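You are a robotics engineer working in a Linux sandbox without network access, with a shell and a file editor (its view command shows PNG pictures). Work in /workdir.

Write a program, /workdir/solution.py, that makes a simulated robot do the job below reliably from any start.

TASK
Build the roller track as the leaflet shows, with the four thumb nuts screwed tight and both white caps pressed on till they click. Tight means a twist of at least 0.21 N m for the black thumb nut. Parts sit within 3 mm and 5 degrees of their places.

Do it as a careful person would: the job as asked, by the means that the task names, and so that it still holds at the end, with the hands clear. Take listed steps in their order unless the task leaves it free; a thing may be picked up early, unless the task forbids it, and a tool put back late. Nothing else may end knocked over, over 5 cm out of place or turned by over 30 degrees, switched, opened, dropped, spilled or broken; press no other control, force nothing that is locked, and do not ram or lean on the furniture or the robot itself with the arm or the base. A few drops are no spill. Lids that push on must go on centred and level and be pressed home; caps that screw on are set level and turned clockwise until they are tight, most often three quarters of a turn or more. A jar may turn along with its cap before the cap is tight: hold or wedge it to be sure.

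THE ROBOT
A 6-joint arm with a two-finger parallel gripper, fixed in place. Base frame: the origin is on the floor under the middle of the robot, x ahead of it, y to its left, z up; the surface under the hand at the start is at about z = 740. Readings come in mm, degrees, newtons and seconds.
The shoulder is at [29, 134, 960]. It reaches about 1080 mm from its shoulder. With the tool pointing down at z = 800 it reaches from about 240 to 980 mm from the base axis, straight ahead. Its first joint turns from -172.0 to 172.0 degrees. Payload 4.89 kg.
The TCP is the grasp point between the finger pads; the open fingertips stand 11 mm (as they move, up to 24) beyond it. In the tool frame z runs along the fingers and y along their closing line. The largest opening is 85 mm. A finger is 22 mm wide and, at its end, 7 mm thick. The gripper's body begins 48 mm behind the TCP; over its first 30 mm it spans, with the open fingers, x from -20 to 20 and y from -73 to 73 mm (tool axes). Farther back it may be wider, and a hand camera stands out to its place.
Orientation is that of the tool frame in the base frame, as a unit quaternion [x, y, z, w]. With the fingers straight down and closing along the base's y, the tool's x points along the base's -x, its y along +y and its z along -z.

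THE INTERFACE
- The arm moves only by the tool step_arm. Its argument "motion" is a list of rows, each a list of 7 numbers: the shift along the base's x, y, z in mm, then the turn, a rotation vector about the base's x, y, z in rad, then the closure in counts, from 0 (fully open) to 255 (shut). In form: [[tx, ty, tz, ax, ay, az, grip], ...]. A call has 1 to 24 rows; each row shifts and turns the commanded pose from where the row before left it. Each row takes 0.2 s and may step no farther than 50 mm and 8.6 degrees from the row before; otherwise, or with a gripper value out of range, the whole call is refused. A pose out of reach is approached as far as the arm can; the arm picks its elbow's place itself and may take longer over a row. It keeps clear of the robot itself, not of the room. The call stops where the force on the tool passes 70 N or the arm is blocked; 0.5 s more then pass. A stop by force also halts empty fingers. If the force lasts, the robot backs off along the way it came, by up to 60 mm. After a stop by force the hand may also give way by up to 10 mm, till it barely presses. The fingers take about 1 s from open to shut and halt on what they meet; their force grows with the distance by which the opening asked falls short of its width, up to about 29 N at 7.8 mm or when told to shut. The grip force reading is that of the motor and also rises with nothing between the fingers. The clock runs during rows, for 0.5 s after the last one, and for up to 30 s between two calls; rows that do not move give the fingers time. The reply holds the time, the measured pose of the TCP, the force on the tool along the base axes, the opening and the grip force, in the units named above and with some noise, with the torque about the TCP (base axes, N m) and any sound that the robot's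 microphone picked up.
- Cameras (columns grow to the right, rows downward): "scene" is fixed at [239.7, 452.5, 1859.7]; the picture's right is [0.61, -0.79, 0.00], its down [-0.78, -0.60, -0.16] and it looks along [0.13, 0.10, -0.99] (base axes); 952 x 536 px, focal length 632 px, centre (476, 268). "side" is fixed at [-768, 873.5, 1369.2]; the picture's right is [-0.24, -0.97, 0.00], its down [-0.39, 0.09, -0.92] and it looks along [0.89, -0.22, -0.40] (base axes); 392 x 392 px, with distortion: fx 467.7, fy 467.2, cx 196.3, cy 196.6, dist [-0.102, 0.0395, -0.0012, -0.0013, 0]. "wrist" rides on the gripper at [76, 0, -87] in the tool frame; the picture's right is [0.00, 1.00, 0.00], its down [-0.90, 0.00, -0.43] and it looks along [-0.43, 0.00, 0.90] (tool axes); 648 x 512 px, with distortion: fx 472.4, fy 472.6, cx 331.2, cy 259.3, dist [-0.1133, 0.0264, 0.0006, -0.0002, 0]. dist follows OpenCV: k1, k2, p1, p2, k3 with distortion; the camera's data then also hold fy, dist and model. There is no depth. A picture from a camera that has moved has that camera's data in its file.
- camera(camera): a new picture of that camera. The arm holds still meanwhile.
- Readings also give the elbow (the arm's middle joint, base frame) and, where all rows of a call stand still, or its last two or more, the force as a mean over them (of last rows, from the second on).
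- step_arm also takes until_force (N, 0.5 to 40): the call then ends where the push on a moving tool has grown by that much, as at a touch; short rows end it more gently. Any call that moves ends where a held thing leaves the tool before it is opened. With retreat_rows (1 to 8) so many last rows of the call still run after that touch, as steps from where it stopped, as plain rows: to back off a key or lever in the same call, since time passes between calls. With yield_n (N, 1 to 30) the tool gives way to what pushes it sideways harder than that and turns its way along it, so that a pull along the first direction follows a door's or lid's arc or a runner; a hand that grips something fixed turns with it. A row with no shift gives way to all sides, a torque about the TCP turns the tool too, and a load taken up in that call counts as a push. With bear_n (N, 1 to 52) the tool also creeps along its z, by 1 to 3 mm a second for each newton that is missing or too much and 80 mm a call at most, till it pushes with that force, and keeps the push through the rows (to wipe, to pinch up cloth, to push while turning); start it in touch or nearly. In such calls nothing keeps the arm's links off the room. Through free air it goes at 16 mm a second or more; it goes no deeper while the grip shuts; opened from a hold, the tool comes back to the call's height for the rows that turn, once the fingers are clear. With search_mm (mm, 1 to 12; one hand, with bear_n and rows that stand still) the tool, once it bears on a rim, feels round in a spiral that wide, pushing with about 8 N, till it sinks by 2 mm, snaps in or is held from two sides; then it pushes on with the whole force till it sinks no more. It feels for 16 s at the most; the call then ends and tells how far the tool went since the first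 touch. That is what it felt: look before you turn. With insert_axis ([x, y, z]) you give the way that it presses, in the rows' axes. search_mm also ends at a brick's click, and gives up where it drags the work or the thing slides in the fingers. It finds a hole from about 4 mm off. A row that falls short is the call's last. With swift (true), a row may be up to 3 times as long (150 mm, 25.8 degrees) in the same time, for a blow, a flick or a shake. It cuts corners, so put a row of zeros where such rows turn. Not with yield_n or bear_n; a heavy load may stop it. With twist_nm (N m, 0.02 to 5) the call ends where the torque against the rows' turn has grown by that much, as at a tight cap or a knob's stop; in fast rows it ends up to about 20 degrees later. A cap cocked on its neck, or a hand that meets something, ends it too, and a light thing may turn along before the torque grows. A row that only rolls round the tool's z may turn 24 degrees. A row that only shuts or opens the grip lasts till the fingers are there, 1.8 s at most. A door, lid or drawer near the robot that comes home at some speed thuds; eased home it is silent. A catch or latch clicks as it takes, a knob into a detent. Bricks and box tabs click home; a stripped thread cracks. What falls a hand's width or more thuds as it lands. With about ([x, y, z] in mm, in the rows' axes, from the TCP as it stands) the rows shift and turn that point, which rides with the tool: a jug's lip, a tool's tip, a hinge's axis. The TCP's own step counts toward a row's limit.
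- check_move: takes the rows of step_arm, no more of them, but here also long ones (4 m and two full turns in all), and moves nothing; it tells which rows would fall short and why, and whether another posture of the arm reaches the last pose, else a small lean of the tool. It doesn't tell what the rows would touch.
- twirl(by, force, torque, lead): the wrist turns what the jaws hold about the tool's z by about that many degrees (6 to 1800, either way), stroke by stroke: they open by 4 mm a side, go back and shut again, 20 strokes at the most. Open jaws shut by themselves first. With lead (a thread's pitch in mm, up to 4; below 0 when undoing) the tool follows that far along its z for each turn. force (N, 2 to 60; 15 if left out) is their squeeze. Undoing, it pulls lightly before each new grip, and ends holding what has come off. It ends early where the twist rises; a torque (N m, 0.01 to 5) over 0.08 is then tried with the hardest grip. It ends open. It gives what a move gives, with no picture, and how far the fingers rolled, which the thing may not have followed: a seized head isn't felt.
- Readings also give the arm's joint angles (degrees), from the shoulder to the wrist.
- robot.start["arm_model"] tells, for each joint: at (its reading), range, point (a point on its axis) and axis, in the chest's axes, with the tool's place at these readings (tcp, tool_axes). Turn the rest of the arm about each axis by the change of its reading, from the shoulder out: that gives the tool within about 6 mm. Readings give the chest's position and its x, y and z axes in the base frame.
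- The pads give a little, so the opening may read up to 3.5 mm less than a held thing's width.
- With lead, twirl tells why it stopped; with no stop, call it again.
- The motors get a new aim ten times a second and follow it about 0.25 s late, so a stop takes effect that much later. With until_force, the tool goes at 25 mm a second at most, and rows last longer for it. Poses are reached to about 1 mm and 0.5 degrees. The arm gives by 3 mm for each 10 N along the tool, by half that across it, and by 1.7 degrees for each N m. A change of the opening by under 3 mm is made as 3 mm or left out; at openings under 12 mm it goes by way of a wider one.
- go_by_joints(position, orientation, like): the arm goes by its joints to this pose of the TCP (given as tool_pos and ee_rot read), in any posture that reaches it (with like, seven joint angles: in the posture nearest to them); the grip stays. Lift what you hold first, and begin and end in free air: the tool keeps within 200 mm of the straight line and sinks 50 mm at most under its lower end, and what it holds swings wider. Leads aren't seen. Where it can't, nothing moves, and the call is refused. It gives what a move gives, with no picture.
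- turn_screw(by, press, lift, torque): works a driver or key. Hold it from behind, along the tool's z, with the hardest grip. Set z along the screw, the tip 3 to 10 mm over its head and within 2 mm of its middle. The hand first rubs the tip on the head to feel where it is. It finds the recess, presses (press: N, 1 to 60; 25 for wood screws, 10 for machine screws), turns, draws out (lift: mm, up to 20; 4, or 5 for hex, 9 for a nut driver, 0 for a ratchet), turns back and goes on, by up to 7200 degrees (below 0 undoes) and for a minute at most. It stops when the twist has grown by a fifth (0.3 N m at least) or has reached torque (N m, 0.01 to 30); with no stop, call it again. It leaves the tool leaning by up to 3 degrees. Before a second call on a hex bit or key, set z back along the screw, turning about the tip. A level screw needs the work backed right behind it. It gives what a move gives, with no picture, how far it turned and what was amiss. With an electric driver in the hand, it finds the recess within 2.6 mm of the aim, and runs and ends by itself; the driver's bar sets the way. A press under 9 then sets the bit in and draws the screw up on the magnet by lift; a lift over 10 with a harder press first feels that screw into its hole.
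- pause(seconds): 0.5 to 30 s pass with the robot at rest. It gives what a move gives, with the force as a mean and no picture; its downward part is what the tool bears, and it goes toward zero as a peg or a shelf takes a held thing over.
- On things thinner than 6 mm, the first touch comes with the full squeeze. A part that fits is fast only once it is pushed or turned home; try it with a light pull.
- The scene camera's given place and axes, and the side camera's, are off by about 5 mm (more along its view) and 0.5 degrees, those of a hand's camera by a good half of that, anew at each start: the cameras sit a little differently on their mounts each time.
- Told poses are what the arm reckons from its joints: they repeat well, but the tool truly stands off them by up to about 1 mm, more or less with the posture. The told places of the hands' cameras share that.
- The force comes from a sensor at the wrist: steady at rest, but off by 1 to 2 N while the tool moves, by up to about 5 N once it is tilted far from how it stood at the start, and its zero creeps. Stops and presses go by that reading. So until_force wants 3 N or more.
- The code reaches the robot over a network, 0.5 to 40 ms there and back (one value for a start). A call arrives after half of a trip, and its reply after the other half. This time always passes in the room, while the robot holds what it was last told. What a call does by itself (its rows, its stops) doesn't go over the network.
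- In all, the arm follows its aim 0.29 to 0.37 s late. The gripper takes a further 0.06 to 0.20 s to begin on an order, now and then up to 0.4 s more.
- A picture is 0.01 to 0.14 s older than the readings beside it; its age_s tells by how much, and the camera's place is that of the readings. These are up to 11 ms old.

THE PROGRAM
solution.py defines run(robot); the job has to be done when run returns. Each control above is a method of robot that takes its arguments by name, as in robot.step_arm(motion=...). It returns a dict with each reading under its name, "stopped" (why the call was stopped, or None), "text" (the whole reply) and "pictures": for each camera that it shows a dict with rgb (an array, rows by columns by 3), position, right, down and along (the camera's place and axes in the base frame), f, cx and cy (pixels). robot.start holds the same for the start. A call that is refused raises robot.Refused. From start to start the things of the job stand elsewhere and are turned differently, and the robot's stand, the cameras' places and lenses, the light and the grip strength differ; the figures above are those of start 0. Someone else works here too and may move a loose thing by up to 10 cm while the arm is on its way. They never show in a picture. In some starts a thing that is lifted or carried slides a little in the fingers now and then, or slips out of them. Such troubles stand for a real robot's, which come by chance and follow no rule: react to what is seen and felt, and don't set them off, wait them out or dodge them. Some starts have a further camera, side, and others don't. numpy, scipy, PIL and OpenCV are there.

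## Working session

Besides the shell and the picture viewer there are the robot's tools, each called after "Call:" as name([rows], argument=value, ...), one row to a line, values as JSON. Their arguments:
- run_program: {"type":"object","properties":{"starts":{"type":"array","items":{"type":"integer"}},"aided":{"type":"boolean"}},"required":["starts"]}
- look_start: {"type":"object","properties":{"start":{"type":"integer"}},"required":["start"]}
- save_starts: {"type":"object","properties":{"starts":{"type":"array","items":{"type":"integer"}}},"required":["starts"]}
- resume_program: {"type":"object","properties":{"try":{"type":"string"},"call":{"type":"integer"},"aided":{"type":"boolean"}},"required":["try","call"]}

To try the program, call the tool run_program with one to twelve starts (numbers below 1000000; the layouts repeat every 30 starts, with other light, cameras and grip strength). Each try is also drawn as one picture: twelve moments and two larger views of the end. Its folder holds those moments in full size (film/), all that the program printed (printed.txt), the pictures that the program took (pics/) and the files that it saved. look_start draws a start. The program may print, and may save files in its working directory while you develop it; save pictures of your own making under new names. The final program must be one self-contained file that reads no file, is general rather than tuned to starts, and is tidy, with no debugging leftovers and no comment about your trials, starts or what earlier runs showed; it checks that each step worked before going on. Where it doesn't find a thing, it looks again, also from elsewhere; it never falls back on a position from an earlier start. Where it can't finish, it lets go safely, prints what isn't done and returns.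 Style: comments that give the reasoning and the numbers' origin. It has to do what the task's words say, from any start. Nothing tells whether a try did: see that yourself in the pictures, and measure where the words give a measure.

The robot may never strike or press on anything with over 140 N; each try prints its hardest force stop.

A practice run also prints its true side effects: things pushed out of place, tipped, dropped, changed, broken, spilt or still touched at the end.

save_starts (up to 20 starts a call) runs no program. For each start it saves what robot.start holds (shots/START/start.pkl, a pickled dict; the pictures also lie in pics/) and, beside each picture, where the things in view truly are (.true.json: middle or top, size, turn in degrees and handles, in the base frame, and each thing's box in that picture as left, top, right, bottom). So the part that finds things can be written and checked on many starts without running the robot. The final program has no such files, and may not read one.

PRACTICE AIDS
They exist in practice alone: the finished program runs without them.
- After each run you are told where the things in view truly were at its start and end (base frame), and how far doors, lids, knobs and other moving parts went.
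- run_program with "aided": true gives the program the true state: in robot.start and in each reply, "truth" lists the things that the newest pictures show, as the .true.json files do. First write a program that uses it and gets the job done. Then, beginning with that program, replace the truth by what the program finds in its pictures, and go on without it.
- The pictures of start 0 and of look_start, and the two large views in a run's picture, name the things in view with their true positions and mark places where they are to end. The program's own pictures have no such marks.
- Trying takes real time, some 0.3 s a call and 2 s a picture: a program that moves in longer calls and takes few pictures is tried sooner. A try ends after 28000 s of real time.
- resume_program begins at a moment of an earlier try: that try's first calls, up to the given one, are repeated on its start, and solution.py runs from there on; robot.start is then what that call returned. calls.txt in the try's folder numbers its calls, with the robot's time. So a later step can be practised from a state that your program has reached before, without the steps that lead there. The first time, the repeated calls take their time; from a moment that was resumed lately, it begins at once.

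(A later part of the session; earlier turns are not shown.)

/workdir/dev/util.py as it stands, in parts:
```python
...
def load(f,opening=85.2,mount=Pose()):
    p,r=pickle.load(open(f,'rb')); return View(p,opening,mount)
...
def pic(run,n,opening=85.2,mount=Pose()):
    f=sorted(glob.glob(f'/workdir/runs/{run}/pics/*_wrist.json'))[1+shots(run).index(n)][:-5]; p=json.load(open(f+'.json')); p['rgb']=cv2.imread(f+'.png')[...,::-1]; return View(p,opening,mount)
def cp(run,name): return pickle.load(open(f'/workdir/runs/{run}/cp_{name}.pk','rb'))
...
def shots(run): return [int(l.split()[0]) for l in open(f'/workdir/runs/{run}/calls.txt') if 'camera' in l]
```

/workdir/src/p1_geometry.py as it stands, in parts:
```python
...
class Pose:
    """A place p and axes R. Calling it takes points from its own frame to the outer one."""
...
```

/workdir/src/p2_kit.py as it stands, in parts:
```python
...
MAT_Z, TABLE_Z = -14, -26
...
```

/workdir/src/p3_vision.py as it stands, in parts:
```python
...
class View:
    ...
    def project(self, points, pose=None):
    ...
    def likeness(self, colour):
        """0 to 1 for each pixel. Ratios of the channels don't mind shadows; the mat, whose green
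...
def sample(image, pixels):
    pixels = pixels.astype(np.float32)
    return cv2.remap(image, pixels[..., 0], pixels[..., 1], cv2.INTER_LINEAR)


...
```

View /workdir/runs/023_start37/end.png

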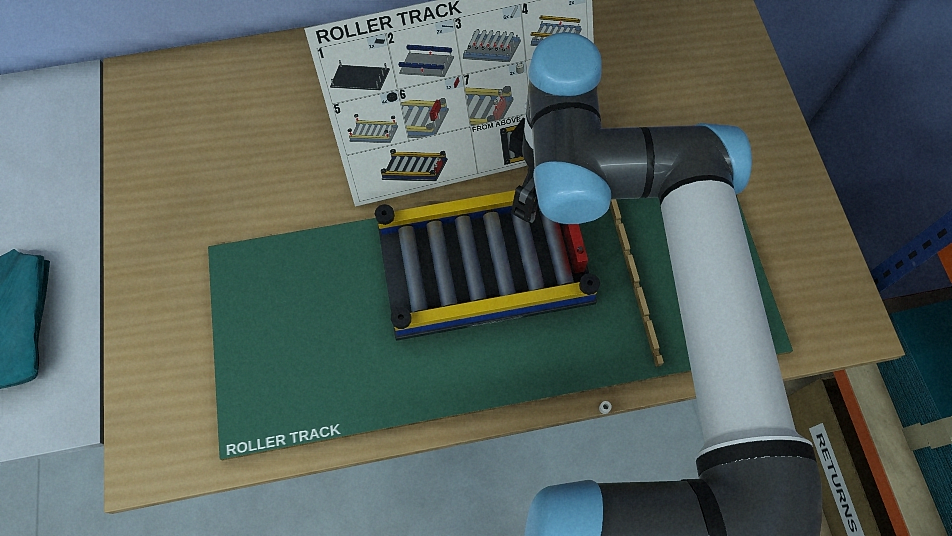

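```bash
cd /workdir && python - <<'E'
import cv2,glob,json
import numpy as np
fs=sorted(glob.glob('runs/023_start37/pics/*'))[:8]; print(fs)
for s in (7,0,6,27):
  for f in glob.glob(f'shots/{s}/pics/*.true.json'):
    T=json.load(open(f))['things']; print(s,f,[ (t['name'],t['centre'],t['tilt']) for t in T if 'cap' in t['name']])
a=cv2.imread('runs/023_start37/pics/000_scene.png'); b=cv2.imread('runs/023_start37/end.png')
cv2.imwrite('/tmp/a.png',np.hstack([cv2.resize(i[280:480,440:760],None,fx=2.4,fy=2.4,interpolation=cv2.INTER_CUBIC) for i in (a,b)]))
E
cat runs/023_start37/printed.txt | tail -30
```

```text
['runs/023_start37/pics/000_scene.json', 'runs/023_start37/pics/000_scene.png', 'runs/023_start37/pics/000_side.json', 'runs/023_start37/pics/000_side.png', 'runs/023_start37/pics/000_wrist.json', 'runs/023_start37/pics/000_wrist.png', 'runs/023_start37/pics/003_wrist.json', 'runs/023_start37/pics/003_wrist.png']
7 shots/7/pics/000_wrist.true.json [('pin cap', [436.0, 511.0, 760.0], 0)]
7 shots/7/pics/000_side.true.json [('pin cap', [436.0, 511.0, 760.0], 0)]
7 shots/7/pics/000_scene.true.json [('pin cap', [436.0, 511.0, 760.0], 0)]
0 shots/0/pics/000_wrist.true.json [('pin cap', [491.0, 286.0, 760.0], 0)]
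0 shots/0/pics/000_side.true.json [('pin cap', [491.0, 286.0, 760.0], 0)]
0 shots/0/pics/000_scene.true.json [('pin cap', [491.0, 286.0, 760.0], 0)]
6 shots/6/pics/000_wrist.true.json [('pin cap', [433.0, 663.0, 760.0], 0)]
6 shots/6/pics/000_side.true.json [('pin cap', [433.0, 663.0, 760.0], 0)]
6 shots/6/pics/000_scene.true.json [('pin cap', [433.0, 663.0, 760.0], 0)]
27 shots/27/pics/000_wrist.true.json [('pin cap', [470.0, 275.0, 760.0], 0)]
27 shots/27/pics/000_side.true.json [('pin cap', [470.0, 275.0, 760.0], 0)]
27 shots/27/pics/000_scene.true.json [('pin cap', [470.0, 275.0, 760.0], 0)]
near cap: there is no cap that can be taken
near cap: the cap is no longer where it was
near cap: the part has slipped out of the fingers
near cap: the cap is no longer where it was
near cap: the part has slipped out of the fingers
near cap: there is no cap that can be taken
near cap: there is no cap that can be taken
near cap: there is no cap that can be taken
FAILED Trouble('the near cap could not be fitted')
```

View /tmp/a.png

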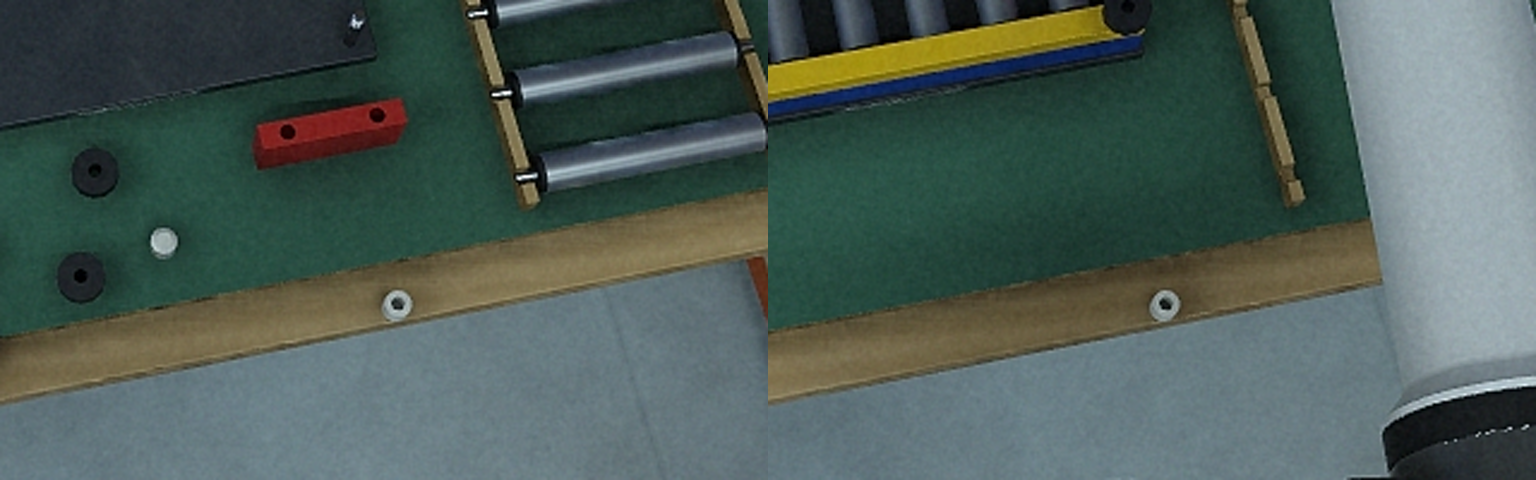

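```bash
cd /workdir && for s in 30 31 36 9 46 57 54 55 40; do echo "== $s"; cat runs/023_start$s/printed.txt | cut -c1-150; done; for s in 31 9 46; do echo "=== $s"; grep -B4 "left the tool" runs/023_start$s/log.txt | cut -c1-170; done
```

```text
== 30
thumb nut 2: the thumb nut is no longer where it was
all done
== 31
far rail: the part has slipped out of the fingers
thumb nut 4: the thumb nut can't be brought to its place as it is held
thumb nut 4: the part has slipped out of the fingers
all done
== 36
far guide bar: the guide bar is no longer where it was
near guide bar: there is no guide bar that can be taken
near guide bar: there is no guide bar that can be taken
all done
== 9
far rail: the part has slipped out of the fingers
all done
== 46
roller 2: the part has slipped out of the fingers
near guide bar: the part has slipped out of the fingers
thumb nut 2: the part has slipped out of the fingers
thumb nut 4: the part has slipped out of the fingers
all done
== 57
near rail: the rail is no longer where it was
all done
== 54
thumb nut 3: the thumb nut can't be brought to its place as it is held
all done
== 55
all done
== 40
far rail: the rail is no longer where it was
all done
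=== 31
   #41 t99/187 7 {'until_force': 6} at [-221.1  -55.7   35.6] F [0.2 0.1 0.1] T [-0.01  0.01  0.01] op 34.5/0 
   #42 t100/188 3 {'until_force': 6} at [-221.3  -55.8   24.1] F [0.1 0.2 0.1] T [-0.02  0.01  0.01] op 34.5/0 
   #43 t101/188 3 {'until_force': 6} at [-220.3  -55.1   15.5] F [-0.2 -0.2  0.1] T [ 0.03 -0.04  0.  ] op 34.5/0 
   #44 t103/190 2  at [-220.4  -55.    15.6] F [ 0.1 -0.2  0.5] T [-0.3  -0.01 -0.01] op 17.9/26 
   #45 t105/191 5 {'until_force': 8} at [-220.6  -54.7   49.6] F [ 0.   0.  -0.5] T [ 0.01 -0.02  0.  ] op 0.0/20 stopped in row 2: the held thing left the tool; the comm
--
   #754 t1656/1702 7 {'until_force': 6} at [-214.1 -167.5   36.7] F [ 1.1 -0.8  0. ] T [0.08 0.18 0.05] op 45.3/0 
   #755 t1658/1703 4 {'until_force': 6} at [-214.2 -167.    24.2] F [ 1.  -1.  -0.1] T [0.11 0.16 0.03] op 45.3/0 
   #756 t1659/1704 3 {'until_force': 6} at [-214.2 -166.8   16. ] F [ 0.8 -1.1 -0.2] T [0.13 0.11 0.01] op 45.3/0 
   #757 t1661/1705 2  at [-214.2 -166.8   16.1] F [ 0.7 -1.  -0.2] T [0.11 0.11 0.01] op 28.8/26 
   #758 t1665/1708 5 {'until_force': 8} at [-214.7 -166.7  102.7] F [ 1.3 -1.3 -0.9] T [0.2  0.21 0.04] op 0.0/10 stopped in row 5: the held thing left the tool; the comm
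=== 9
   #41 t99/191 7 {'until_force': 6} at [-219.3  -55.8   35.3] F [-0.3  0.1  0.7] T [-0.03 -0.03  0.01] op 34.3/0 
   #42 t100/191 3 {'until_force': 6} at [-219.3  -55.8   24. ] F [0.1 0.  0.6] T [-0.    0.03  0.01] op 34.3/0 
   #43 t101/192 3 {'until_force': 6} at [-219.8  -55.3   15.9] F [0.4 0.1 0.8] T [-0.02  0.06  0.01] op 34.3/0 
   #44 t103/193 2  at [-219.8  -55.3   16.1] F [ 0.6 -0.1  0.8] T [0.15 0.06 0.  ] op 17.9/20 
   #45 t105/195 5 {'until_force': 8} at [-220.1  -55.4   51. ] F [ 0.5  0.2 -0.1] T [-0.04  0.07 -0.01] op 0.0/16 stopped in row 3: the held thing left the tool; the comm
=== 46
   #138 t335/385 7 {'until_force': 6} at [ 304.4 -136.8   36.4] F [0.1 0.3 0.4] T [-0.05  0.01  0.03] op 41.2/0 
   #139 t336/385 4 {'until_force': 6} at [ 304.4 -136.9   24.2] F [0.1 0.4 0.8] T [-0.05 -0.01  0.01] op 41.2/0 
   #140 t338/386 3 {'until_force': 6} at [ 304.2 -136.9   16. ] F [0.2 0.2 1. ] T [-0.04  0.04  0.02] op 41.2/0 
   #141 t339/388 2  at [ 304.2 -137.1   15.9] F [ 0.1 -0.1  0.7] T [-0.17  0.03  0.01] op 24.4/20 
   #142 t341/389 5 {'until_force': 8} at [ 304.2 -137.2   44.7] F [-0.4  0.1  0.3] T [-0.01 -0.07 -0.01] op 0.0/12 stopped in row 2: the held thing left the tool; the com
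--
   #365 t762/672 7 {'until_force': 6} at [-238.   -54.2   37.7] F [0.4 0.9 1.2] T [-0.14  0.06  0.  ] op 34.4/0 
   #366 t763/673 4 {'until_force': 6} at [-238.2  -54.3   25.2] F [0.4 1.  1.1] T [-0.15  0.05  0.01] op 34.4/0 
   #367 t764/673 2 {'until_force': 6} at [-238.   -54.2   17.5] F [-0.1  1.4  1. ] T [-0.22 -0.02  0.02] op 34.4/0 
   #368 t766/675 2  at [-238.   -54.2   17.2] F [0.3 1.2 1.2] T [-0.16  0.01  0.01] op 17.9/20 
   #369 t767/676 5 {'until_force': 8} at [-238.   -54.7   43.4] F [-0.1  1.2  0.7] T [-0.18 -0.01 -0.02] op 0.0/16 stopped in row 2: the held thing left the tool; the com
--
   #516 t1116/1053 7 {'until_force': 6} at [-149.4 -222.2   34.3] F [-0.1  1.   1. ] T [-0.14 -0.01  0.01] op 45.1/0 
   #517 t1118/1053 3 {'until_force': 6} at [-149.6 -222.    22.4] F [-0.1  1.5  1.4] T [-0.21 -0.    0.  ] op 45.1/0 
   #518 t1119/1054 2 {'until_force': 6} at [-149.5 -222.2   14.5] F [-0.6  0.8  0.5] T [-0.13 -0.08  0.  ] op 45.1/0 
   #519 t1120/1055 2  at [-149.6 -222.1   14.5] F [-0.1  0.9  0.8] T [-0.11 -0.02  0.01] op 29.1/20 
   #520 t1125/1058 5 {'until_force': 8} at [-149.4 -221.7  100.9] F [-0.1  0.8  0.3] T [-0.13 -0.03  0.  ] op 0.0/9 stopped in row 5: the held thing left the tool; the co
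--
   #738 t1686/1691 7 {'until_force': 6} at [-156.6 -256.5   23.6] F [-1.   0.1  0.6] T [-0.11 -0.13 -0.07] op 45.1/0 
   #739 t1688/1691 4 {'until_force': 6} at [-156.5 -256.6   11.3] F [-0.4  0.1  0.9] T [-0.12 -0.05 -0.01] op 45.1/0 
   #740 t1689/1692 3 {'until_force': 6} at [-156.4 -256.7    2.9] F [-0.8 -0.2  1.3] T [-0.13 -0.1  -0.04] op 45.1/0 
   #741 t1691/1693 2  at [-156.4 -256.7    3.2] F [-0.7 -0.   1. ] T [-0.16 -0.1  -0.05] op 29.7/19 
   #742 t1693/1693 5 {'until_force': 8} at [-156.5 -256.6   34.7] F [-0.7 -0.  -0.3] T [-0.01 -0.09 -0.08] op 0.0/16 stopped in row 2: the held thing left the tool; the c
```

```bash
cd /workdir && ./F 36 "STEP 8" 500 | grep -v "^   #" | awk '/STEP 10/{exit} {print}' | cut -c1-170
```

```text
##### STEP 8 far guide bar
> inspect guide bar
  fit[inspect] guide bar 0.95 [-324.38  -64.75   -6.15] [ 0.43  0.52 84.73] 
    TRUE-est (own axes) [0.6 0.  0.7] {'yaw': -140.0, 'tilt': 0
< inspect [7.6s] True [-324.38  -64.75   -6.15] [ 0.43  0.52 84.73]
> plan guide bar  15 3 
< plan [1.1s] tool [-324.13  -64.74   17.28] tilt 1 roll 24 pitch 0 grasp [ 0.    0.   23.43] margin 16
> take guide bar   16
  fit[take] guide bar 0.00 [-324.38  -64.75   -6.15] [ 0.43  0.52 84.73] d=[0. 0. 0.] [0. 0. 0.]
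    TRUE-est (own axes) [11.3 69.2  0. ] {'yaw': -125.0, 'tilt': 0
! take: the guide bar is no longer where it was
!!! far guide bar: the guide bar is no longer where it was
> recover
> follow_plate
  fit[glance] base plate 0.91 [-0.47 -0.84  0.  ] [-0.   -0.   -0.02] d=[-0.47 -0.84  0.  ] [-0.   -0.   -0.02]
< follow_plate [2.3s] [0. 0. 0.] [0. 0. 0.]
> occupant guide bar 
  fit[occupant] guide bar 0.00 [-2.76 81.59 43.82] [-23.96  -3.1   -0.81] 
    TRUE-est (own axes) [-392.  -106.8  -77.6] {'yaw': -125.0, 'tilt': 0
  fit[occupant] guide bar 0.00 [-2.76 81.59 43.82] [-23.96  -3.1   -0.81] 
    TRUE-est (own axes) [-392.  -106.8  -77.6] {'yaw': -125.0, 'tilt': 0
< occupant [6.6s] None
> survey 
< survey [9.8s] 
       guide bar [-392.59  -47.09   -5.22] [ 1.02  1.1  99.86]
       guide bar [-448.28  -16.61  -17.29] [ 0.33  0.4  89.65]
       end stop [ 109.88 -145.32   10.43] [ 0.34 -0.33 -0.12]
       thumb nut [-164.77 -199.17   -5.1 ] [-1.3   0.59 -0.11]
       thumb nut [ 123.91 -196.23   -4.64] [0.65 0.75 0.05]
       thumb nut [  52.89 -222.05   -4.84] [ 0.43  1.49 -0.05]
       thumb nut [ -56.93 -188.18   -4.9 ] [-1.42  1.14  0.04]
       cap [-111.84 -133.18   -4.43] [ 0.44 -0.33 -0.13]
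       cap [ -63.07 -234.19  -14.14] [ 0.04 -2.18  0.07]
     ? guide bar [-368.71 -184.59   -5.45] [ 1.07  1.1  99.84]
     ? guide bar [-449.21 -154.69  -17.43] [ 0.52  0.13 89.55]
     ? thumb nut [-665.07   78.69    0.13] [0.11 1.03 1.48]
     ? cap [-409.29 -214.83   -6.99] [0.99 0.56 0.26]
     ? cap [-260.26 -214.15   -6.94] [ 0.47  0.42 -0.18]
> inspect guide bar
  fit[inspect] guide bar 0.95 [-393.37  -47.07   -6.33] [ 0.27  0.39 99.89] 
    TRUE-est (own axes) [ 0.5 -0.5  0.9] {'yaw': -125.0, 'tilt': 0
< inspect [11.6s] True [-393.37  -47.07   -6.33] [ 0.27  0.39 99.89]
> plan guide bar  15 3 
< plan [1.0s] tool [-392.63  -50.35   16.8 ] tilt 10 roll 13 pitch 10 grasp [ 3.37  0.   23.13] margin 16
> take guide bar   16
  fit[take] guide bar 0.99 [-393.    -46.69   -5.93] [ 0.35  0.3  99.87] d=[ 0.3  -0.43  0.4 ] [-0.02 -0.1  -0.02]
    TRUE-est (own axes) [ 0.2 -0.1  0.5] {'yaw': -125.0, 'tilt': 0
> bring  15
  fit[has_slid] guide bar 0.89 [ 0.51 84.45 71.93] [ 8.97 -0.94 -0.13] d=[-0.02  0.05  0.15] [-0.   -0.7   0.01]
    TRUE-est (own axes) [0.4 0.2 1.8] {'yaw': -45.0, 'tilt': 10
  fit[has_slid] guide bar 0.89 [-0.38 83.24 71.77] [9.3  0.25 0.15] d=[0.01 0.03 0.24] [-0.    0.23 -0.03]
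    TRUE-est (own axes) [0.6 0.6 1. ] {'yaw': -45.0, 'tilt': 10
> peck 
> let_go guide bar 10
> settle guide bar 
> occupant guide bar 
  fit[occupant] guide bar 0.95 [ 0.75 84.41 32.9 ] [ 1.25 -0.06 -0.08] 
    TRUE-est (own axes) [-0.5  0.6 -0.3] {'yaw': -45.0, 'tilt': 0
  fit[occupant] guide bar 0.95 [ 0.75 84.41 32.9 ] [ 1.25 -0.06 -0.08] 
    TRUE-est (own axes) [-0.5  0.6 -0.3] {'yaw': -45.0, 'tilt': 0
< occupant [8.1s] [ 0.75 84.41 32.9 ] [ 1.25 -0.06 -0.08]
> follow_plate
  fit[glance] base plate 0.90 [-0.43 -0.44  0.  ] [-0. -0. -0.] d=[-0.43 -0.44  0.  ] [-0. -0. -0.]
< follow_plate [3.4s] [0. 0. 0.] [0. 0. 0.]
=== checkpoint 8 after call 330
##### STEP 9 near guide bar
> inspect guide bar
  fit[inspect] guide bar 0.86 [-449.02  -17.01  -18.04] [ 0.4   0.47 89.59] 
    TRUE-est (own axes) [ 0.9 -0.2  0.6] {'yaw': 45.0, 'tilt': 0
< inspect [7.6s] True [-449.02  -17.01  -18.04] [ 0.4   0.47 89.59]
> plan guide bar  15 3 
< plan [2.2s] None
> restage guide bar
> plan guide bar  30 2.2
< plan [2.4s] None
> plan guide bar  30 -3.8
< plan [2.0s] None
> survey 
< survey [11.2s] 
       guide bar [-448.39  -16.56  -17.36] [ 0.44  0.43 89.63]
       end stop [ 109.9  -145.25    9.94] [ 0.28 -0.07 -0.01]
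       thumb nut [-164.93 -198.98   -4.86] [-0.77 -0.05 -0.04]
       thumb nut [ 124.   -196.39   -4.8 ] [0.12 0.68 0.06]
       thumb nut [  53.13 -222.13   -4.87] [-1.38 -1.24 -0.05]
       thumb nut [ -56.96 -188.09   -5.19] [-1.16  0.44  0.04]
       cap [-111.82 -133.02   -4.67] [ 0.24 -0.23 -0.13]
       cap [ -63.35 -234.23  -14.79] [-0.35 -2.57  0.13]
     ? guide bar [-449.25 -159.96  -17.34] [ 0.33  0.35 89.67]
     ? thumb nut [-667.42   74.07   -2.3 ] [0.23 0.45 0.22]
     ? cap [145.03 102.89  49.7 ] [-0.31 -0.63  0.01]
     ? cap [-410.94 -214.83   -8.77] [0.99 0.93 0.49]
> inspect guide bar
  fit[inspect] guide bar 0.83 [-448.9   -16.83  -18.2 ] [ 0.11  0.18 89.61] 
    TRUE-est (own axes) [ 0.7 -0.1  0.8] {'yaw': 45.0, 'tilt': 0
< inspect [9.9s] True [-448.9   -16.83  -18.2 ] [ 0.11  0.18 89.61]
> plan guide bar  15 3 
< plan [1.8s] None
> restage guide bar
> plan guide bar  30 2.2
< plan [2.1s] None
> plan guide bar  30 -3.8
< plan [2.0s] None
> survey 
< survey [9.1s] 
       guide bar [-448.61  -16.43  -17.84] [ 0.52  0.67 89.65]
       end stop [ 109.99 -145.2     9.91] [ 0.24 -0.26 -0.07]
       thumb nut [  52.86 -222.32   -5.52] [-0.39  0.97 -0.05]
       thumb nut [ 123.81 -196.29   -5.16] [-0.62  0.75 -0.06]
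       thumb nut [-164.8  -199.41   -4.79] [-1.46 -1.1  -0.03]
       thumb nut [ -57.05 -188.37   -5.34] [-0.42  1.   -0.06]
       cap [-111.86 -133.26   -4.28] [-0.06  0.17 -0.03]
       cap [ -63.76 -234.21  -15.84] [-0.34 -0.18  0.16]
     ? guide bar [-449.74 -160.3   -18.28] [ 1.07  0.38 89.46]
     ? thumb nut [-657.41   77.49    4.87] [ 0.27 -0.24  0.27]
     ? cap [151.29 105.41  49.86] [ 0.02 -0.2  -0.01]
     ? cap [-407.99 -213.88  -10.97] [-0.28 -0.42  0.06]
> inspect guide bar
  fit[inspect] guide bar 0.86 [-448.89  -16.92  -18.28] [ 0.33  0.36 89.59] 
    TRUE-est (own axes) [ 0.8 -0.1  0.8] {'yaw': 45.0, 'tilt': 0
< inspect [10.5s] True [-448.89  -16.92  -18.28] [ 0.33  0.36 89.59]
> plan guide bar  15 3 
< plan [4.1s] None
> restage guide bar
> plan guide bar  30 2.2
< plan [2.6s] None
> plan guide bar  30 -3.8
< plan [2.7s] None
> survey 
< survey [9.3s] 
       guide bar [-448.13  -16.97  -16.54] [ 1.14  1.39 89.66]
       end stop [ 110.   -145.36   10.3 ] [ 0.26 -0.09 -0.03]
       thumb nut [-164.86 -199.2    -5.15] [-0.41  1.3  -0.01]
       thumb nut [  53.16 -222.13   -5.26] [-0.09  1.64  0.01]
       thumb nut [ 123.92 -196.31   -4.68] [-0.17  0.77  0.04]
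       thumb nut [ -56.73 -188.21   -5.27] [-0.67  0.08  0.02]
       cap [-111.72 -133.21   -4.64] [-0.15 -0.24 -0.11]
       cap [ -63.85 -234.29  -16.41] [-0.52 -0.33 -0.02]
     ? thumb nut [-668.85   75.21   -3.57] [ 0.94  0.12 -0.16]
     ? cap [-411.43 -214.8    -8.3 ] [1.39 0.22 0.81]
     ? cap [156.44 105.85  48.52] [-0.21 -0.68  0.08]
> inspect guide bar
  fit[inspect] guide bar 0.85 [-449.11  -16.63  -18.52] [ 0.31  0.39 89.59] 
    TRUE-est (own axes) [ 0.5 -0.3  1.1] {'yaw': 45.0, 'tilt': 0
< inspect [10.6s] True [-449.11  -16.63  -18.52] [ 0.31  0.39 89.59]
> plan guide bar  15 3 
< plan [2.0s] None
> restage guide bar
> plan guide bar  30 2.2
< plan [2.0s] None
> plan guide bar  30 -3.8
< plan [2.2s] None
!!! near guide bar: there is no guide bar that can be taken
> recover
> follow_plate
  fit[glance] base plate 0.92 [-0.58 -0.58  0.  ] [-0.  0. -0.] d=[-0.58 -0.58  0.  ] [-0.  0. -0.]
< follow_plate [3.1s] [0. 0. 0.] [0. 0. 0.]
> occupant guide bar 
  fit[occupant] guide bar 0.00 [  4.01 -91.32  39.38] [-12.94   4.88   1.31] 
    TRUE-est (own axes) [ -0.9 173.5  32.7] {'yaw': -45.0, 'tilt': 0
  fit[occupant] guide bar 0.00 [  4.01 -91.32  39.38] [-12.94   4.88   1.31] 
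    TRUE-est (own axes) [ -0.9 173.5  32.7] {'yaw': -45.0, 'tilt': 0
< occupant [4.5s] None
> survey 
< survey [8.9s] 
       guide bar [-448.41  -16.68  -17.42] [ 0.44  0.45 89.64]
       end stop [ 110.02 -145.39   10.18] [ 0.32 -0.28 -0.1 ]
       thumb nut [-164.68 -199.34   -5.45] [-0.76 -1.35 -0.1 ]
       thumb nut [ 123.96 -196.29   -4.87] [0.48 0.31 0.03]
       thumb nut [  53.01 -222.12   -4.9 ] [ 1.    0.39 -0.02]
       thumb nut [ -56.91 -188.39   -5.14] [0.04 1.3  0.04]
       cap [-111.78 -133.38   -4.47] [-0.2   0.08 -0.12]
       cap [ -62.9  -234.41  -13.93] [-0.21 -1.01  0.07]
     ? guide bar [-449.29 -155.25  -17.51] [ 0.54  0.37 89.62]
     ? thumb nut [-668.35   68.84   -3.26] [0.94 0.07 0.52]
     ? cap [145.07 102.48  49.37] [-0.13 -0.06  0.01]
     ? cap [-410.37 -214.92   -8.48] [1.35 0.87 0.09]
> inspect guide bar
  fit[inspect] guide bar 0.85 [-448.74  -16.75  -18.36] [ 0.2   0.32 89.61] 
    TRUE-est (own axes) [0.7 0.1 0.9] {'yaw': 45.0, 'tilt': 0
< inspect [10.0s] True [-448.74  -16.75  -18.36] [ 0.2   0.32 89.61]
> plan guide bar  15 3 
< plan [2.0s] None
> restage guide bar
> plan guide bar  30 2.2
< plan [1.8s] None
> plan guide bar  30 -3.8
< plan [2.0s] None
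> survey 
< survey [8.3s] 
       guide bar [-448.1   -16.84  -16.56] [ 0.48  0.54 89.66]
       end stop [ 109.95 -145.22    9.72] [ 0.29 -0.17 -0.07]
       thumb nut [-164.86 -199.28   -5.43] [-0.77 -0.68 -0.1 ]
       thumb nut [ 123.86 -196.28   -5.12] [-0.74  1.34  0.07]
       thumb nut [  52.98 -222.08   -5.25] [ 0.55  0.77 -0.02]
       thumb nut [ -56.92 -188.24   -5.54] [-0.26 -0.21 -0.02]
       cap [-111.91 -133.23   -4.69] [ 0.02 -0.51 -0.07]
       cap [ -63.54 -234.3   -15.6 ] [-0.24 -1.62  0.09]
     ? guide bar [-449.04 -177.25  -16.59] [ 0.41  0.36 89.67]
     ? thumb nut [-667.82   71.25   -3.02] [ 0.19 -0.7   0.54]
     ? thumb nut [-677.4    98.04   -1.64] [-0.27 -0.29  0.34]
     ? cap [145.32 102.57  49.7 ] [-0.28 -0.45  0.09]
     ? cap [-410.27 -215.14   -6.97] [0.14 0.71 0.04]
> inspect guide bar
  fit[inspect] guide bar 0.83 [-448.86  -16.83  -18.29] [ 0.01  0.15 89.62] 
    TRUE-est (own axes) [ 0.7 -0.1  0.9] {'yaw': 45.0, 'tilt': 0
< inspect [10.2s] True [-448.86  -16.83  -18.29] [ 0.01  0.15 89.62]
> plan guide bar  15 3 
< plan [1.8s] None
> restage guide bar
> plan guide bar  30 2.2
< plan [1.8s] None
> plan guide bar  30 -3.8
< plan [1.7s] None
> survey 
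< survey [7.9s] 
       guide bar [-448.17  -16.73  -16.97] [ 0.64  0.86 89.67]
       end stop [ 110.02 -145.03    9.61] [ 0.24 -0.28 -0.02]
       thumb nut [  52.97 -222.22   -5.75] [-1.29  0.15 -0.01]
       thumb nut [ 123.84 -196.17   -5.25] [-0.79 -0.23 -0.05]
       thumb nut [-164.75 -199.23   -4.99] [ 0.08 -0.32 -0.  ]
       thumb nut [ -57.03 -188.2    -5.49] [-0.67  0.34 -0.05]
       cap [-111.79 -133.18   -4.43] [ 0.06  0.56 -0.04]
       cap [ -63.76 -234.09  -15.93] [-0.3  -0.29  0.16]
     ? guide bar [-449.13 -153.57  -17.16] [ 0.98  0.63 89.55]
     ? thumb nut [-659.02   75.7     2.81] [ 0.7  -0.63  0.6 ]
     ? cap [151.34 105.2   49.78] [ 0.01  0.11 -0.  ]
     ? cap [-407.88 -213.82   -9.42] [0.5  0.11 0.25]
> inspect guide bar
  fit[inspect] guide bar 0.84 [-448.88  -16.82  -17.88] [ 0.27  0.43 89.63] 
    TRUE-est (own axes) [ 0.7 -0.1  0.5] {'yaw': 45.0, 'tilt': 0
< inspect [10.3s] True [-448.88  -16.82  -17.88] [ 0.27  0.43 89.63]
> plan guide bar  15 3 
< plan [1.9s] None
> restage guide bar
> plan guide bar  30 2.2
< plan [1.8s] None
> plan guide bar  30 -3.8
< plan [1.7s] None
> survey 
< survey [7.4s] 
       guide bar [-448.31  -16.78  -17.48] [ 1.27  1.27 89.61]
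       end stop [ 109.8  -145.33   10.14] [ 0.26  0.06 -0.01]
       thumb nut [-164.68 -199.27   -5.2 ] [ 0.4   0.13 -0.01]
       thumb nut [  52.79 -222.25   -4.12] [-0.24  2.18  0.02]
       thumb nut [ 123.7  -196.47   -4.3 ] [-1.1   2.22  0.1 ]
       thumb nut [ -56.83 -188.38   -4.38] [-0.35  0.89  0.01]
       cap [-111.73 -133.56   -3.77] [ 0.03 -0.4  -0.1 ]
       cap [ -63.87 -234.4   -15.5 ] [-0.7   0.12 -0.04]
     ? thumb nut [-672.13   86.1    -4.9 ] [-0.03 -0.47 -0.24]
     ? cap [-411.37 -214.76   -7.59] [ 0.71 -0.23  0.46]
     ? cap [156.02 106.1   48.61] [-0.17  0.14 -0.03]
> inspect guide bar
  fit[inspect] guide bar 0.85 [-449.06  -16.76  -18.18] [ 0.23  0.35 89.61] 
    TRUE-est (own axes) [ 0.7 -0.3  0.8] {'yaw': 45.0, 'tilt': 0
< inspect [10.5s] True [-449.06  -16.76  -18.18] [ 0.23  0.35 89.61]
> plan guide bar  15 3 
< plan [1.6s] None
> restage guide bar
> plan guide bar  30 2.2
< plan [2.7s] None
> plan guide bar  30 -3.8
< plan [2.3s] None
!!! near guide bar: there is no guide bar that can be taken
> recover
> follow_plate
  fit[glance] base plate 0.90 [-0.44 -0.71  0.  ] [-0.   -0.    0.01] d=[-0.44 -0.71  0.  ] [-0.   -0.    0.01]
< follow_plate [3.0s] [0. 0. 0.] [0. 0. 0.]
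> occupant guide bar 
  fit[occupant] guide bar 0.00 [ -0.35 -86.19  36.19] [-19.53   1.16   1.08] 
    TRUE-est (own axes) [  3.2 162.6  53.9] {'yaw': -45.0, 'tilt': 0
  fit[occupant] guide bar 0.00 [ -0.35 -86.19  36.19] [-19.53   1.16   1.08] 
    TRUE-est (own axes) [  3.2 162.6  53.9] {'yaw': -45.0, 'tilt': 0
< occupant [4.4s] None
> survey 
< survey [8.4s] 
       guide bar [-448.51  -16.39  -17.64] [ 0.23  0.46 89.73]
       end stop [ 109.9  -145.16    9.67] [ 0.3  -0.09 -0.05]
       thumb nut [-164.67 -199.26   -5.13] [-0.19 -1.68 -0.05]
       thumb nut [ 123.93 -196.24   -4.98] [-0.31  0.91  0.06]
       thumb nut [  53.01 -222.03   -5.22] [-0.01  0.02 -0.03]
       thumb nut [ -56.8  -188.27   -5.12] [-1.01  0.17 -0.01]
       cap [-111.71 -133.34   -4.23] [-0.13 -0.4  -0.14]
       cap [ -63.17 -234.19  -14.76] [-0.17 -2.53  0.06]
     ? guide bar [-449.12 -159.03  -17.12] [ 0.17  0.64 89.79]
     ? thumb nut [-664.68   80.18   -3.89] [-0.67 -0.93  0.7 ]
     ? cap [145.34 103.53  48.93] [-0.25 -0.49 -0.  ]
     ? cap [144.92 102.81  49.64] [-0.3  -0.49  0.13]
> inspect guide bar
  fit[inspect] guide bar 0.84 [-449.25  -16.85  -18.67] [ 0.31  0.36 89.6 ] 
    TRUE-est (own axes) [ 0.8 -0.5  1.2] {'yaw': 45.0, 'tilt': 0
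< inspect [10.0s] True [-449.25  -16.85  -18.67] [ 0.31  0.36 89.6 ]
> plan guide bar  15 3 
< plan [1.1s] tool [-449.42  -70.36    8.79] tilt 20 roll 28 pitch 20 grasp [-53.53   0.    27.42] margin 4
> take guide bar   4
  fit[take] guide bar 0.99 [-448.71  -16.02  -18.37] [ 0.4   0.18 89.63] d=[ 0.84 -0.54  0.31] [-0.06 -0.18  0.03]
    TRUE-est (own axes) [-0.1  0.1  0.9] {'yaw': 45.0, 'tilt': 0
> bring  15
  fit[has_slid] guide bar 0.99 [  0.4  -85.05  72.77] [ 0.13  0.02 -0.35] d=[ 0.01 -0.43  0.59] [ 0.02 -0.02 -0.25]
    TRUE-est (own axes) [-0.2 -0.   1.4] {'yaw': -45.0, 'tilt': 0
> let_go guide bar 10
> settle guide bar 
> occupant guide bar 
  fit[occupant] guide bar 0.96 [  0.35 -85.58  31.29] [0.49 0.01 0.01] 
    TRUE-est (own axes) [0.6 0.2 1.3] {'yaw': -45.0, 'tilt': 0
  fit[occupant] guide bar 0.96 [  0.35 -85.58  31.29] [0.49 0.01 0.01] 
    TRUE-est (own axes) [0.6 0.2 1.3] {'yaw': -45.0, 'tilt': 0
< occupant [7.3s] [  0.35 -85.58  31.29] [0.49 0.01 0.01]
> follow_plate
  fit[glance] base plate 0.93 [-0.81 -0.51  0.  ] [-0.    0.   -0.02] d=[-0.81 -0.51  0.  ] [-0.    0.   -0.02]
< follow_plate [2.0s] [0. 0. 0.] [0. 0. 0.]
=== checkpoint 9 after call 514
```

```bash
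cd /workdir && for s in 31 54; do ./L $s 2>/dev/null | grep -B22 -A3 "^! bring" | cut -c1-200; echo; done
```

```text
> inspect thumb nut
   #699 t1562/1638 3  at [-217.6 -153.2   97.1] F [ 0.6 -1.8 -1.4] T [ 0.17  0.06 -0.02] op 36.3/0 
   #700 t1564/1639 2  at [-217.6 -153.2   97. ] F [ 0.5 -1.8 -1.4] T [0.19 0.02 0.  ] op 85.1/0 
   #701 t1566/1640 10  at [-229. -189.   94.] F [ 1.1 -1.  -0.9] T [ 0.18  0.24 -0.01] op 85.1/0 
   #703 t1569/1642 10  at [-204.7 -189.2   94.3] F [ 0.9 -1.4 -0.9] T [ 0.17  0.16 -0.01] op 85.1/0 
   #705 t1572/1643 10  at [-187. -173.   93.] F [ 0.7 -1.4 -1. ] T [ 0.18  0.11 -0.01] op 85.1/0 
  fit[inspect] thumb nut 0.83 [-215.7  -160.52   -5.54] [-0.47  0.13  0.01] 
    TRUE-est (own axes) [ 0.3 -0.7 -0.4] {'yaw': -76.0, 'tilt': 0, 'foot_top_z': [752.0, 768.0]}
< inspect [9.3s] True [-215.7  -160.52   -5.54] [-0.47  0.13  0.01]
> plan thumb nut  30 3 
< plan [0.1s] tool [-213.76 -167.42   15.77] tilt 25 roll -5 pitch 25 grasp [ 7.33  0.   21.26] margin 16
> take thumb nut   16
   #707 t1578/1649 12  at [-213.3 -167.9   61.1] F [ 1.1 -0.7 -0.6] T [0.11 0.18 0.04] op 85.1/0 
  fit[take] thumb nut 0.83 [-215.7  -160.97   -5.26] [-0.49  0.02  0.01] d=[ 0.   -0.45  0.27] [-0.02 -0.11  0.  ]
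    TRUE-est (own axes) [ 0.3 -0.3 -0.7] {'yaw': -76.0, 'tilt': 0, 'foot_top_z': [752.0, 768.0]}
   #709 t1580/1650 2  at [-213.3 -167.9   61.1] F [ 1.1 -0.5 -0.6] T [0.11 0.18 0.04] op 46.0/0 
   #710 t1582/1651 7 {'until_force': 6} at [-213.1 -167.5   35.9] F [ 0.8 -0.7 -0.2] T [0.06 0.16 0.03] op 46.0/0 
   #711 t1584/1652 4 {'until_force': 6} at [-213.4 -166.5   23.8] F [ 0.8 -0.4 -0.1] T [0.02 0.13 0.03] op 46.0/0 
   #712 t1585/1652 3 {'until_force': 6} at [-214.2 -166.7   16.2] F [ 1.1 -0.1 -0.3] T [-0.01  0.17  0.03] op 46.0/0 
   #713 t1586/1654 2  at [-214.2 -166.7   16.2] F [ 1.2 -0.1 -0.2] T [-0.02  0.19  0.05] op 28.8/26 
   #714 t1590/1656 5 {'until_force': 8} at [-214.  -167.3  102.9] F [ 1.3 -0.8 -0.7] T [0.1  0.21 0.04] op 28.8/26 
> bring  30
! bring: the thumb nut can't be brought to its place as it is held
!!! thumb nut 4: the thumb nut can't be brought to its place as it is held
> recover
   #715 t1592/1657 2  at [-214.1 -167.4  102.6] F [ 1.2 -0.5 -0.8] T [0.06 0.2  0.04] op 28.8/26 

    TRUE-est (own axes) [-0.8  0.2  0.9] {'yaw': 125.0, 'tilt': 47, 'foot_top_z': [734.0, 772.0]}
< inspect [12.9s] True [  22.2  -234.99  -13.3 ] [ 37.07 -38.34  82.32]
> inspect thumb nut
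   #501 t1186/1393 17  at [ -20.7 -163.5   93.8] F [1.  0.1 0.3] T [-0.01  0.13  0.  ] op 85.1/0 
   #503 t1188/1396 10  at [   2.1 -171.5   94.2] F [0.2 1.2 0.1] T [-0.16  0.04  0.  ] op 85.1/0 
   #505 t1191/1399 10  at [  23.1 -161.    93.8] F [0.3 0.6 0.4] T [-0.11  0.04  0.01] op 85.1/0 
  fit[inspect] thumb nut 0.84 [  -0.33 -139.66   -5.91] [-0.45 -0.58 -0.79] 
    TRUE-est (own axes) [ 0.  -0.1  0.7] {'yaw': -43.0, 'tilt': 0, 'foot_top_z': [752.0, 768.0]}
< inspect [15.1s] True [  -0.33 -139.66   -5.91] [-0.45 -0.58 -0.79]
> plan thumb nut  30 3 
< plan [0.1s] tool [  -0.53 -139.5    13.93] tilt 1 roll -7 pitch 0 grasp [ 0.    0.   19.84] margin 16
> take thumb nut   16
   #507 t1197/1407 11  at [  -0.2 -139.4   58.2] F [0.5 1.1 1. ] T [-0.16  0.06  0.01] op 85.1/0 
  fit[take] thumb nut 0.82 [  -0.51 -139.6    -6.05] [-0.84 -0.51 -0.79] d=[-0.18  0.06 -0.14] [-0.39  0.07 -0.  ]
    TRUE-est (own axes) [ 0.2 -0.2  0.8] {'yaw': -43.0, 'tilt': 0, 'foot_top_z': [752.0, 768.0]}
   #509 t1199/1410 2  at [  -0.1 -139.3   58.2] F [0.7 1.  0.7] T [-0.18  0.07  0.01] op 45.1/0 
   #510 t1201/1411 7 {'until_force': 6} at [  -0.8 -140.    34.7] F [1.1 0.2 0.9] T [-0.04  0.15  0.02] op 45.1/0 
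   #511 t1202/1413 4 {'until_force': 6} at [  -0.8 -139.8   21.9] F [0.8 0.3 0.2] T [-0.05  0.12  0.01] op 45.1/0 
   #512 t1203/1414 2 {'until_force': 6} at [  -0.3 -139.9   14. ] F [0.8 0.4 1.4] T [-0.06  0.11  0.02] op 45.1/0 
   #513 t1205/1415 2  at [  -0.2 -139.8   13.9] F [0.6 0.7 1.2] T [-0.15  0.08  0.02] op 30.0/41 
   #514 t1209/1421 5 {'until_force': 8} at [  -0.2 -139.1  101.1] F [ 0.5  0.6 -0.1] T [-0.11  0.06  0.  ] op 30.0/40 
> bring  30
! bring: the thumb nut can't be brought to its place as it is held
!!! thumb nut 3: the thumb nut can't be brought to its place as it is held
> recover
   #515 t1210/1423 2  at [  -0.2 -139.2  100.8] F [ 0.4  0.5 -0. ] T [-0.08  0.06  0.  ] op 30.0/41 
```

```bash
cd /workdir && for s in 30 31 36 9 46 57 54 55 40 37; do echo "$s: $(grep '^< tighten' runs/023_start$s/log.txt | sed 's/.*(np.float64(//; s/), np.int64(/@/; s/))//' | awk -F@ '{printf "%.2f ", $1}')"; done;  ./L 31 2>/dev/null | grep -B32 -A22 "^< tighten.*(0.0" | cut -c1-200
```

```text
30: 0.31 0.41 0.39 0.34 
31: 0.36 0.40 0.05 0.32 0.30 
36: 0.35 0.33 0.46 0.28 
9: 0.35 0.33 0.21 0.23 0.28 0.23 0.23 0.33 
46: 0.28 0.27 0.29 0.28 
57: 0.35 0.49 0.32 0.33 
54: 0.34 0.35 0.39 0.33 
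55: 0.31 0.34 0.31 0.34 
40: 0.36 0.38 0.34 0.34 
37: 0.37 0.33 0.35 0.33 
   #627 t1430/1477 14 {'twist_nm': 0.3} at [134.3  81.4  71.2] F [2.1 0.8 0.8] T [0.29 0.3  0.2 ] op 29.7/26 
   #628 t1431/1478 2  at [133.5  81.1  71.6] F [ 1.1 -1.9  0.7] T [0.3  0.18 0.16] op 38.9/0 
   #629 t1434/1479 15  at [145.7  80.1  71.1] F [ 0.6  0.4 -0.5] T [-0.05  0.13  0.03] op 38.4/0 
   #630 t1436/1484 2  at [145.2  79.8  71.3] F [-0.4 -0.3 -0.3] T [-0.1   0.14  0.05] op 29.2/26 
   #631 t1439/1492 14 {'twist_nm': 0.3} at [133.8  81.3  70.9] F [ 3.5 -0.1  0.9] T [0.27 0.16 0.21] op 29.2/26 
   #632 t1441/1494 2  at [133.9  81.4  70.9] F [ 1.3 -2.5  0.6] T [0.29 0.21 0.18] op 38.4/0 
   #633 t1445/1496 15  at [145.1  80.   71.1] F [ 0.6  0.3 -0.9] T [-0.01  0.14  0.03] op 38.4/0 
   #634 t1446/1498 2  at [145.3  80.1  71.1] F [ 0.9  0.2 -0.9] T [0.08 0.1  0.01] op 29.7/26 
   #635 t1450/1508 14 {'twist_nm': 0.3} at [133.5  81.3  70.8] F [-0.2 -0.8  0.8] T [0.22 0.16 0.19] op 29.7/26 
   #636 t1451/1510 2  at [133.7  81.3  70.8] F [ 0.8 -2.1  0.8] T [0.25 0.21 0.19] op 38.9/0 
   #637 t1455/1511 15  at [145.6  80.1  70.9] F [ 0.7  0.1 -0.6] T [-0.01  0.16  0.02] op 38.9/0 
   #638 t1456/1513 2  at [145.5  80.   71.1] F [ 0.3 -0.4 -0.7] T [0.04 0.21 0.  ] op 29.9/26 
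   #639 t1460/1521 14 {'twist_nm': 0.15} at [134.1  80.5  70.6] F [ 1.5 -1.5  1.6] T [0.28 0.17 0.16] op 29.9/25 stopped in row 14: the torque grew by the amount asked; the commanded pose is now the m
   #640 t1461/1522 2  at [134.2  80.4  70.6] F [ 1.  -2.3  1. ] T [0.27 0.14 0.17] op 38.9/0 
   #641 t1465/1524 15  at [144.8  79.6  69.8] F [ 0.7 -0.3 -0.8] T [0.04 0.17 0.01] op 38.9/0 
> tighten  
   #642 t1466/1526 2  at [145.3  80.   70. ] F [ 1.7  1.7 -0.7] T [0.09 0.13 0.  ] op 28.8/26 
   #643 t1468/1528 3  at [144.9  79.7  70. ] F [ 1.   1.9 -0.1] T [-0.2   0.34 -0.02] op 28.8/26 
   #644 t1469/1531 3  at [144.9  79.6  70.1] F [ 1.4  0.7 -0.5] T [-0.04  0.35  0.06] op 28.8/26 
   #645 t1470/1533 3  at [144.6  79.3  70.1] F [ 1.4  1.2 -0.2] T [-0.13  0.37  0.04] op 28.8/26 
   #646 t1471/1536 3  at [144.2  79.3  69.9] F [ 1.4  1.5 -0.8] T [-0.11  0.4   0.04] op 28.8/26 
   #647 t1473/1538 3  at [143.9  79.   69.9] F [1.8 1.4 0. ] T [-0.2   0.44  0.02] op 28.8/26 
   #648 t1474/1541 3  at [143.6  78.8  70. ] F [ 0.9  0.7 -0.4] T [-0.03  0.41  0.05] op 28.8/26 
   #649 t1475/1543 3  at [143.3  78.6  70. ] F [ 0.8 -0.2 -0.4] T [0.05 0.22 0.07] op 28.8/26 
   #650 t1476/1545 3  at [142.8  78.3  70.2] F [ 0.1 -0.7 -0. ] T [0.04 0.17 0.06] op 28.8/26 
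   #651 t1478/1547 3  at [142.5  78.2  70.2] F [ 0.7 -0.9 -0.4] T [0.08 0.2  0.06] op 28.8/26 
   #652 t1479/1550 3  at [142.3  78.1  70. ] F [ 0.8 -0.3 -0.2] T [0.02 0.16 0.07] op 28.8/26 
   #653 t1480/1552 3  at [142.   78.   69.9] F [ 0.6 -0.8 -0.2] T [0.02 0.18 0.06] op 28.8/26 
   #654 t1481/1555 3  at [141.7  77.7  69.9] F [ 0.4 -0.7 -0. ] T [0.07 0.18 0.07] op 28.8/26 
   #655 t1482/1557 3  at [141.4  77.6  69.9] F [ 0.1 -0.6  0.2] T [0.02 0.15 0.07] op 28.8/26 
   #656 t1484/1559 3  at [141.1  77.7  70. ] F [ 0.1 -0.7  0.1] T [0.06 0.15 0.07] op 28.8/26 
   #657 t1485/1561 2  at [141.1  77.7  70. ] F [ 0.8 -0.7 -0.1] T [0.07 0.17 0.06] op 38.4/0 
< tighten [36.9s] (np.float64(0.051102206978064404), np.int64(278))
   #658 t1487/1562 7  at [145.3  80.1  70.4] F [ 0.8  0.4 -0.7] T [-0.02  0.15  0.03] op 38.4/0 
   #659 t1489/1564 2  at [145.2  80.   70.5] F [ 0.5 -0.3 -0.7] T [-0.01  0.22  0.01] op 29.9/27 
   #660 t1492/1572 14 {'twist_nm': 0.15} at [134.2  81.   70. ] F [ 2.8 -1.8  1.1] T [0.3  0.04 0.07] op 29.9/26 stopped in row 14: the torque grew by the amount asked; the commanded pose is now the m
   #661 t1494/1574 2  at [134.2  80.9  70.1] F [ 1.3 -2.6  0.6] T [0.27 0.18 0.16] op 38.9/0 
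   #662 t1497/1575 15  at [145.   79.5  69.9] F [ 0.8 -0.1 -1.1] T [0.04 0.18 0.02] op 38.9/0 
> tighten  
   #663 t1499/1578 2  at [145.4  79.9  70.1] F [ 1.9  1.6 -1. ] T [0.03 0.17 0.02] op 29.2/26 
   #664 t1500/1581 3  at [145.3  79.6  70. ] F [ 0.9 -0.2  1.6] T [0.11 0.04 0.09] op 29.2/26 
   #665 t1501/1583 3  at [144.9  79.3  69.8] F [1.2 0.9 1.3] T [-0.12  0.3   0.17] op 29.2/26 
   #666 t1503/1585 3  at [144.7  79.1  69.8] F [1.6 1.5 2.4] T [-0.15  0.28  0.15] op 29.2/25 
   #667 t1504/1588 3  at [144.6  78.9  69.8] F [1.6 1.4 1.8] T [0.05 0.12 0.25] op 29.2/26 
   #668 t1505/1590 3  at [144.3  78.5  69.8] F [1.5 0.8 2.4] T [0.12 0.16 0.28] op 29.2/26 
   #669 t1506/1593 3  at [144.1  78.4  69.7] F [1.3 1.2 2.1] T [0.1  0.25 0.24] op 29.2/26 
   #670 t1508/1595 3  at [143.8  78.2  69.6] F [0.8 0.5 2. ] T [0.33 0.07 0.26] op 28.8/26 
   #671 t1509/1597 3  at [143.3  78.1  69.6] F [0.7 0.3 2.5] T [0.17 0.14 0.38] op 28.8/26 
   #672 t1510/1599 2  at [143.4  78.2  68.7] F [ 0.9  0.1 -0.1] T [0.03 0.18 0.05] op 38.4/0 
< tighten [23.2s] (np.float64(0.324485042061586), np.int64(296))
> let_go thumb nut 9
   #673 t1512/1599 3 {'until_force': 8} at [143.3  78.1  94.2] F [ 0.8 -0.4 -0.9] T [0.06 0.16 0.02] op 38.4/0 
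> follow_plate
   #674 t1513/1600 2  at [143.6  78.2  97.1] F [ 0.8 -0.3 -0.9] T [0.05 0.16 0.02] op 38.4/0 
   #675 t1515/1600 2  at [143.6  78.2  97.1] F [ 1.1 -0.3 -0.9] T [0.06 0.17 0.02] op 85.1/0 
```

```bash
cd /workdir && cat > /tmp/t1.py <<'E'
import sys; sys.path.insert(0,'/workdir/dev')
from util import *
run='023_start37'; d=cp(run,'survey'); table=Pose(*d['table']); mount=Pose(*d['mount'])
S=shots(run); print(S[:14])
views=[pic(run,n,85.2,mount) for n in S[:6]]
# rectified strip along the front edge
x,y=np.meshgrid(np.arange(-560,520,1.0),np.arange(-100,-340,-1.0))
g=table(np.dstack([x,y,0*x+TABLE_Z+8]))
rows=[]
for v in views[2:6]:
    im=sample(v.rgb,v.project(g))*sample(v.free,v.project(g))[...,None]
    rows.append((255*(im[...,::-1]/255)**0.7).astype(np.uint8))
    L=sample(v.likeness('white'),v.project(g))*255
    rows[-1]=np.hstack([rows[-1][:,400:],np.dstack([L[:,400:]]*3).astype(np.uint8)])
cv2.imwrite('/tmp/a.png',np.vstack(rows))
E
python /tmp/t1.py
```

```text
[2, 4, 6, 8, 10, 12, 14, 16, 18, 20, 22, 30, 32, 34]
```

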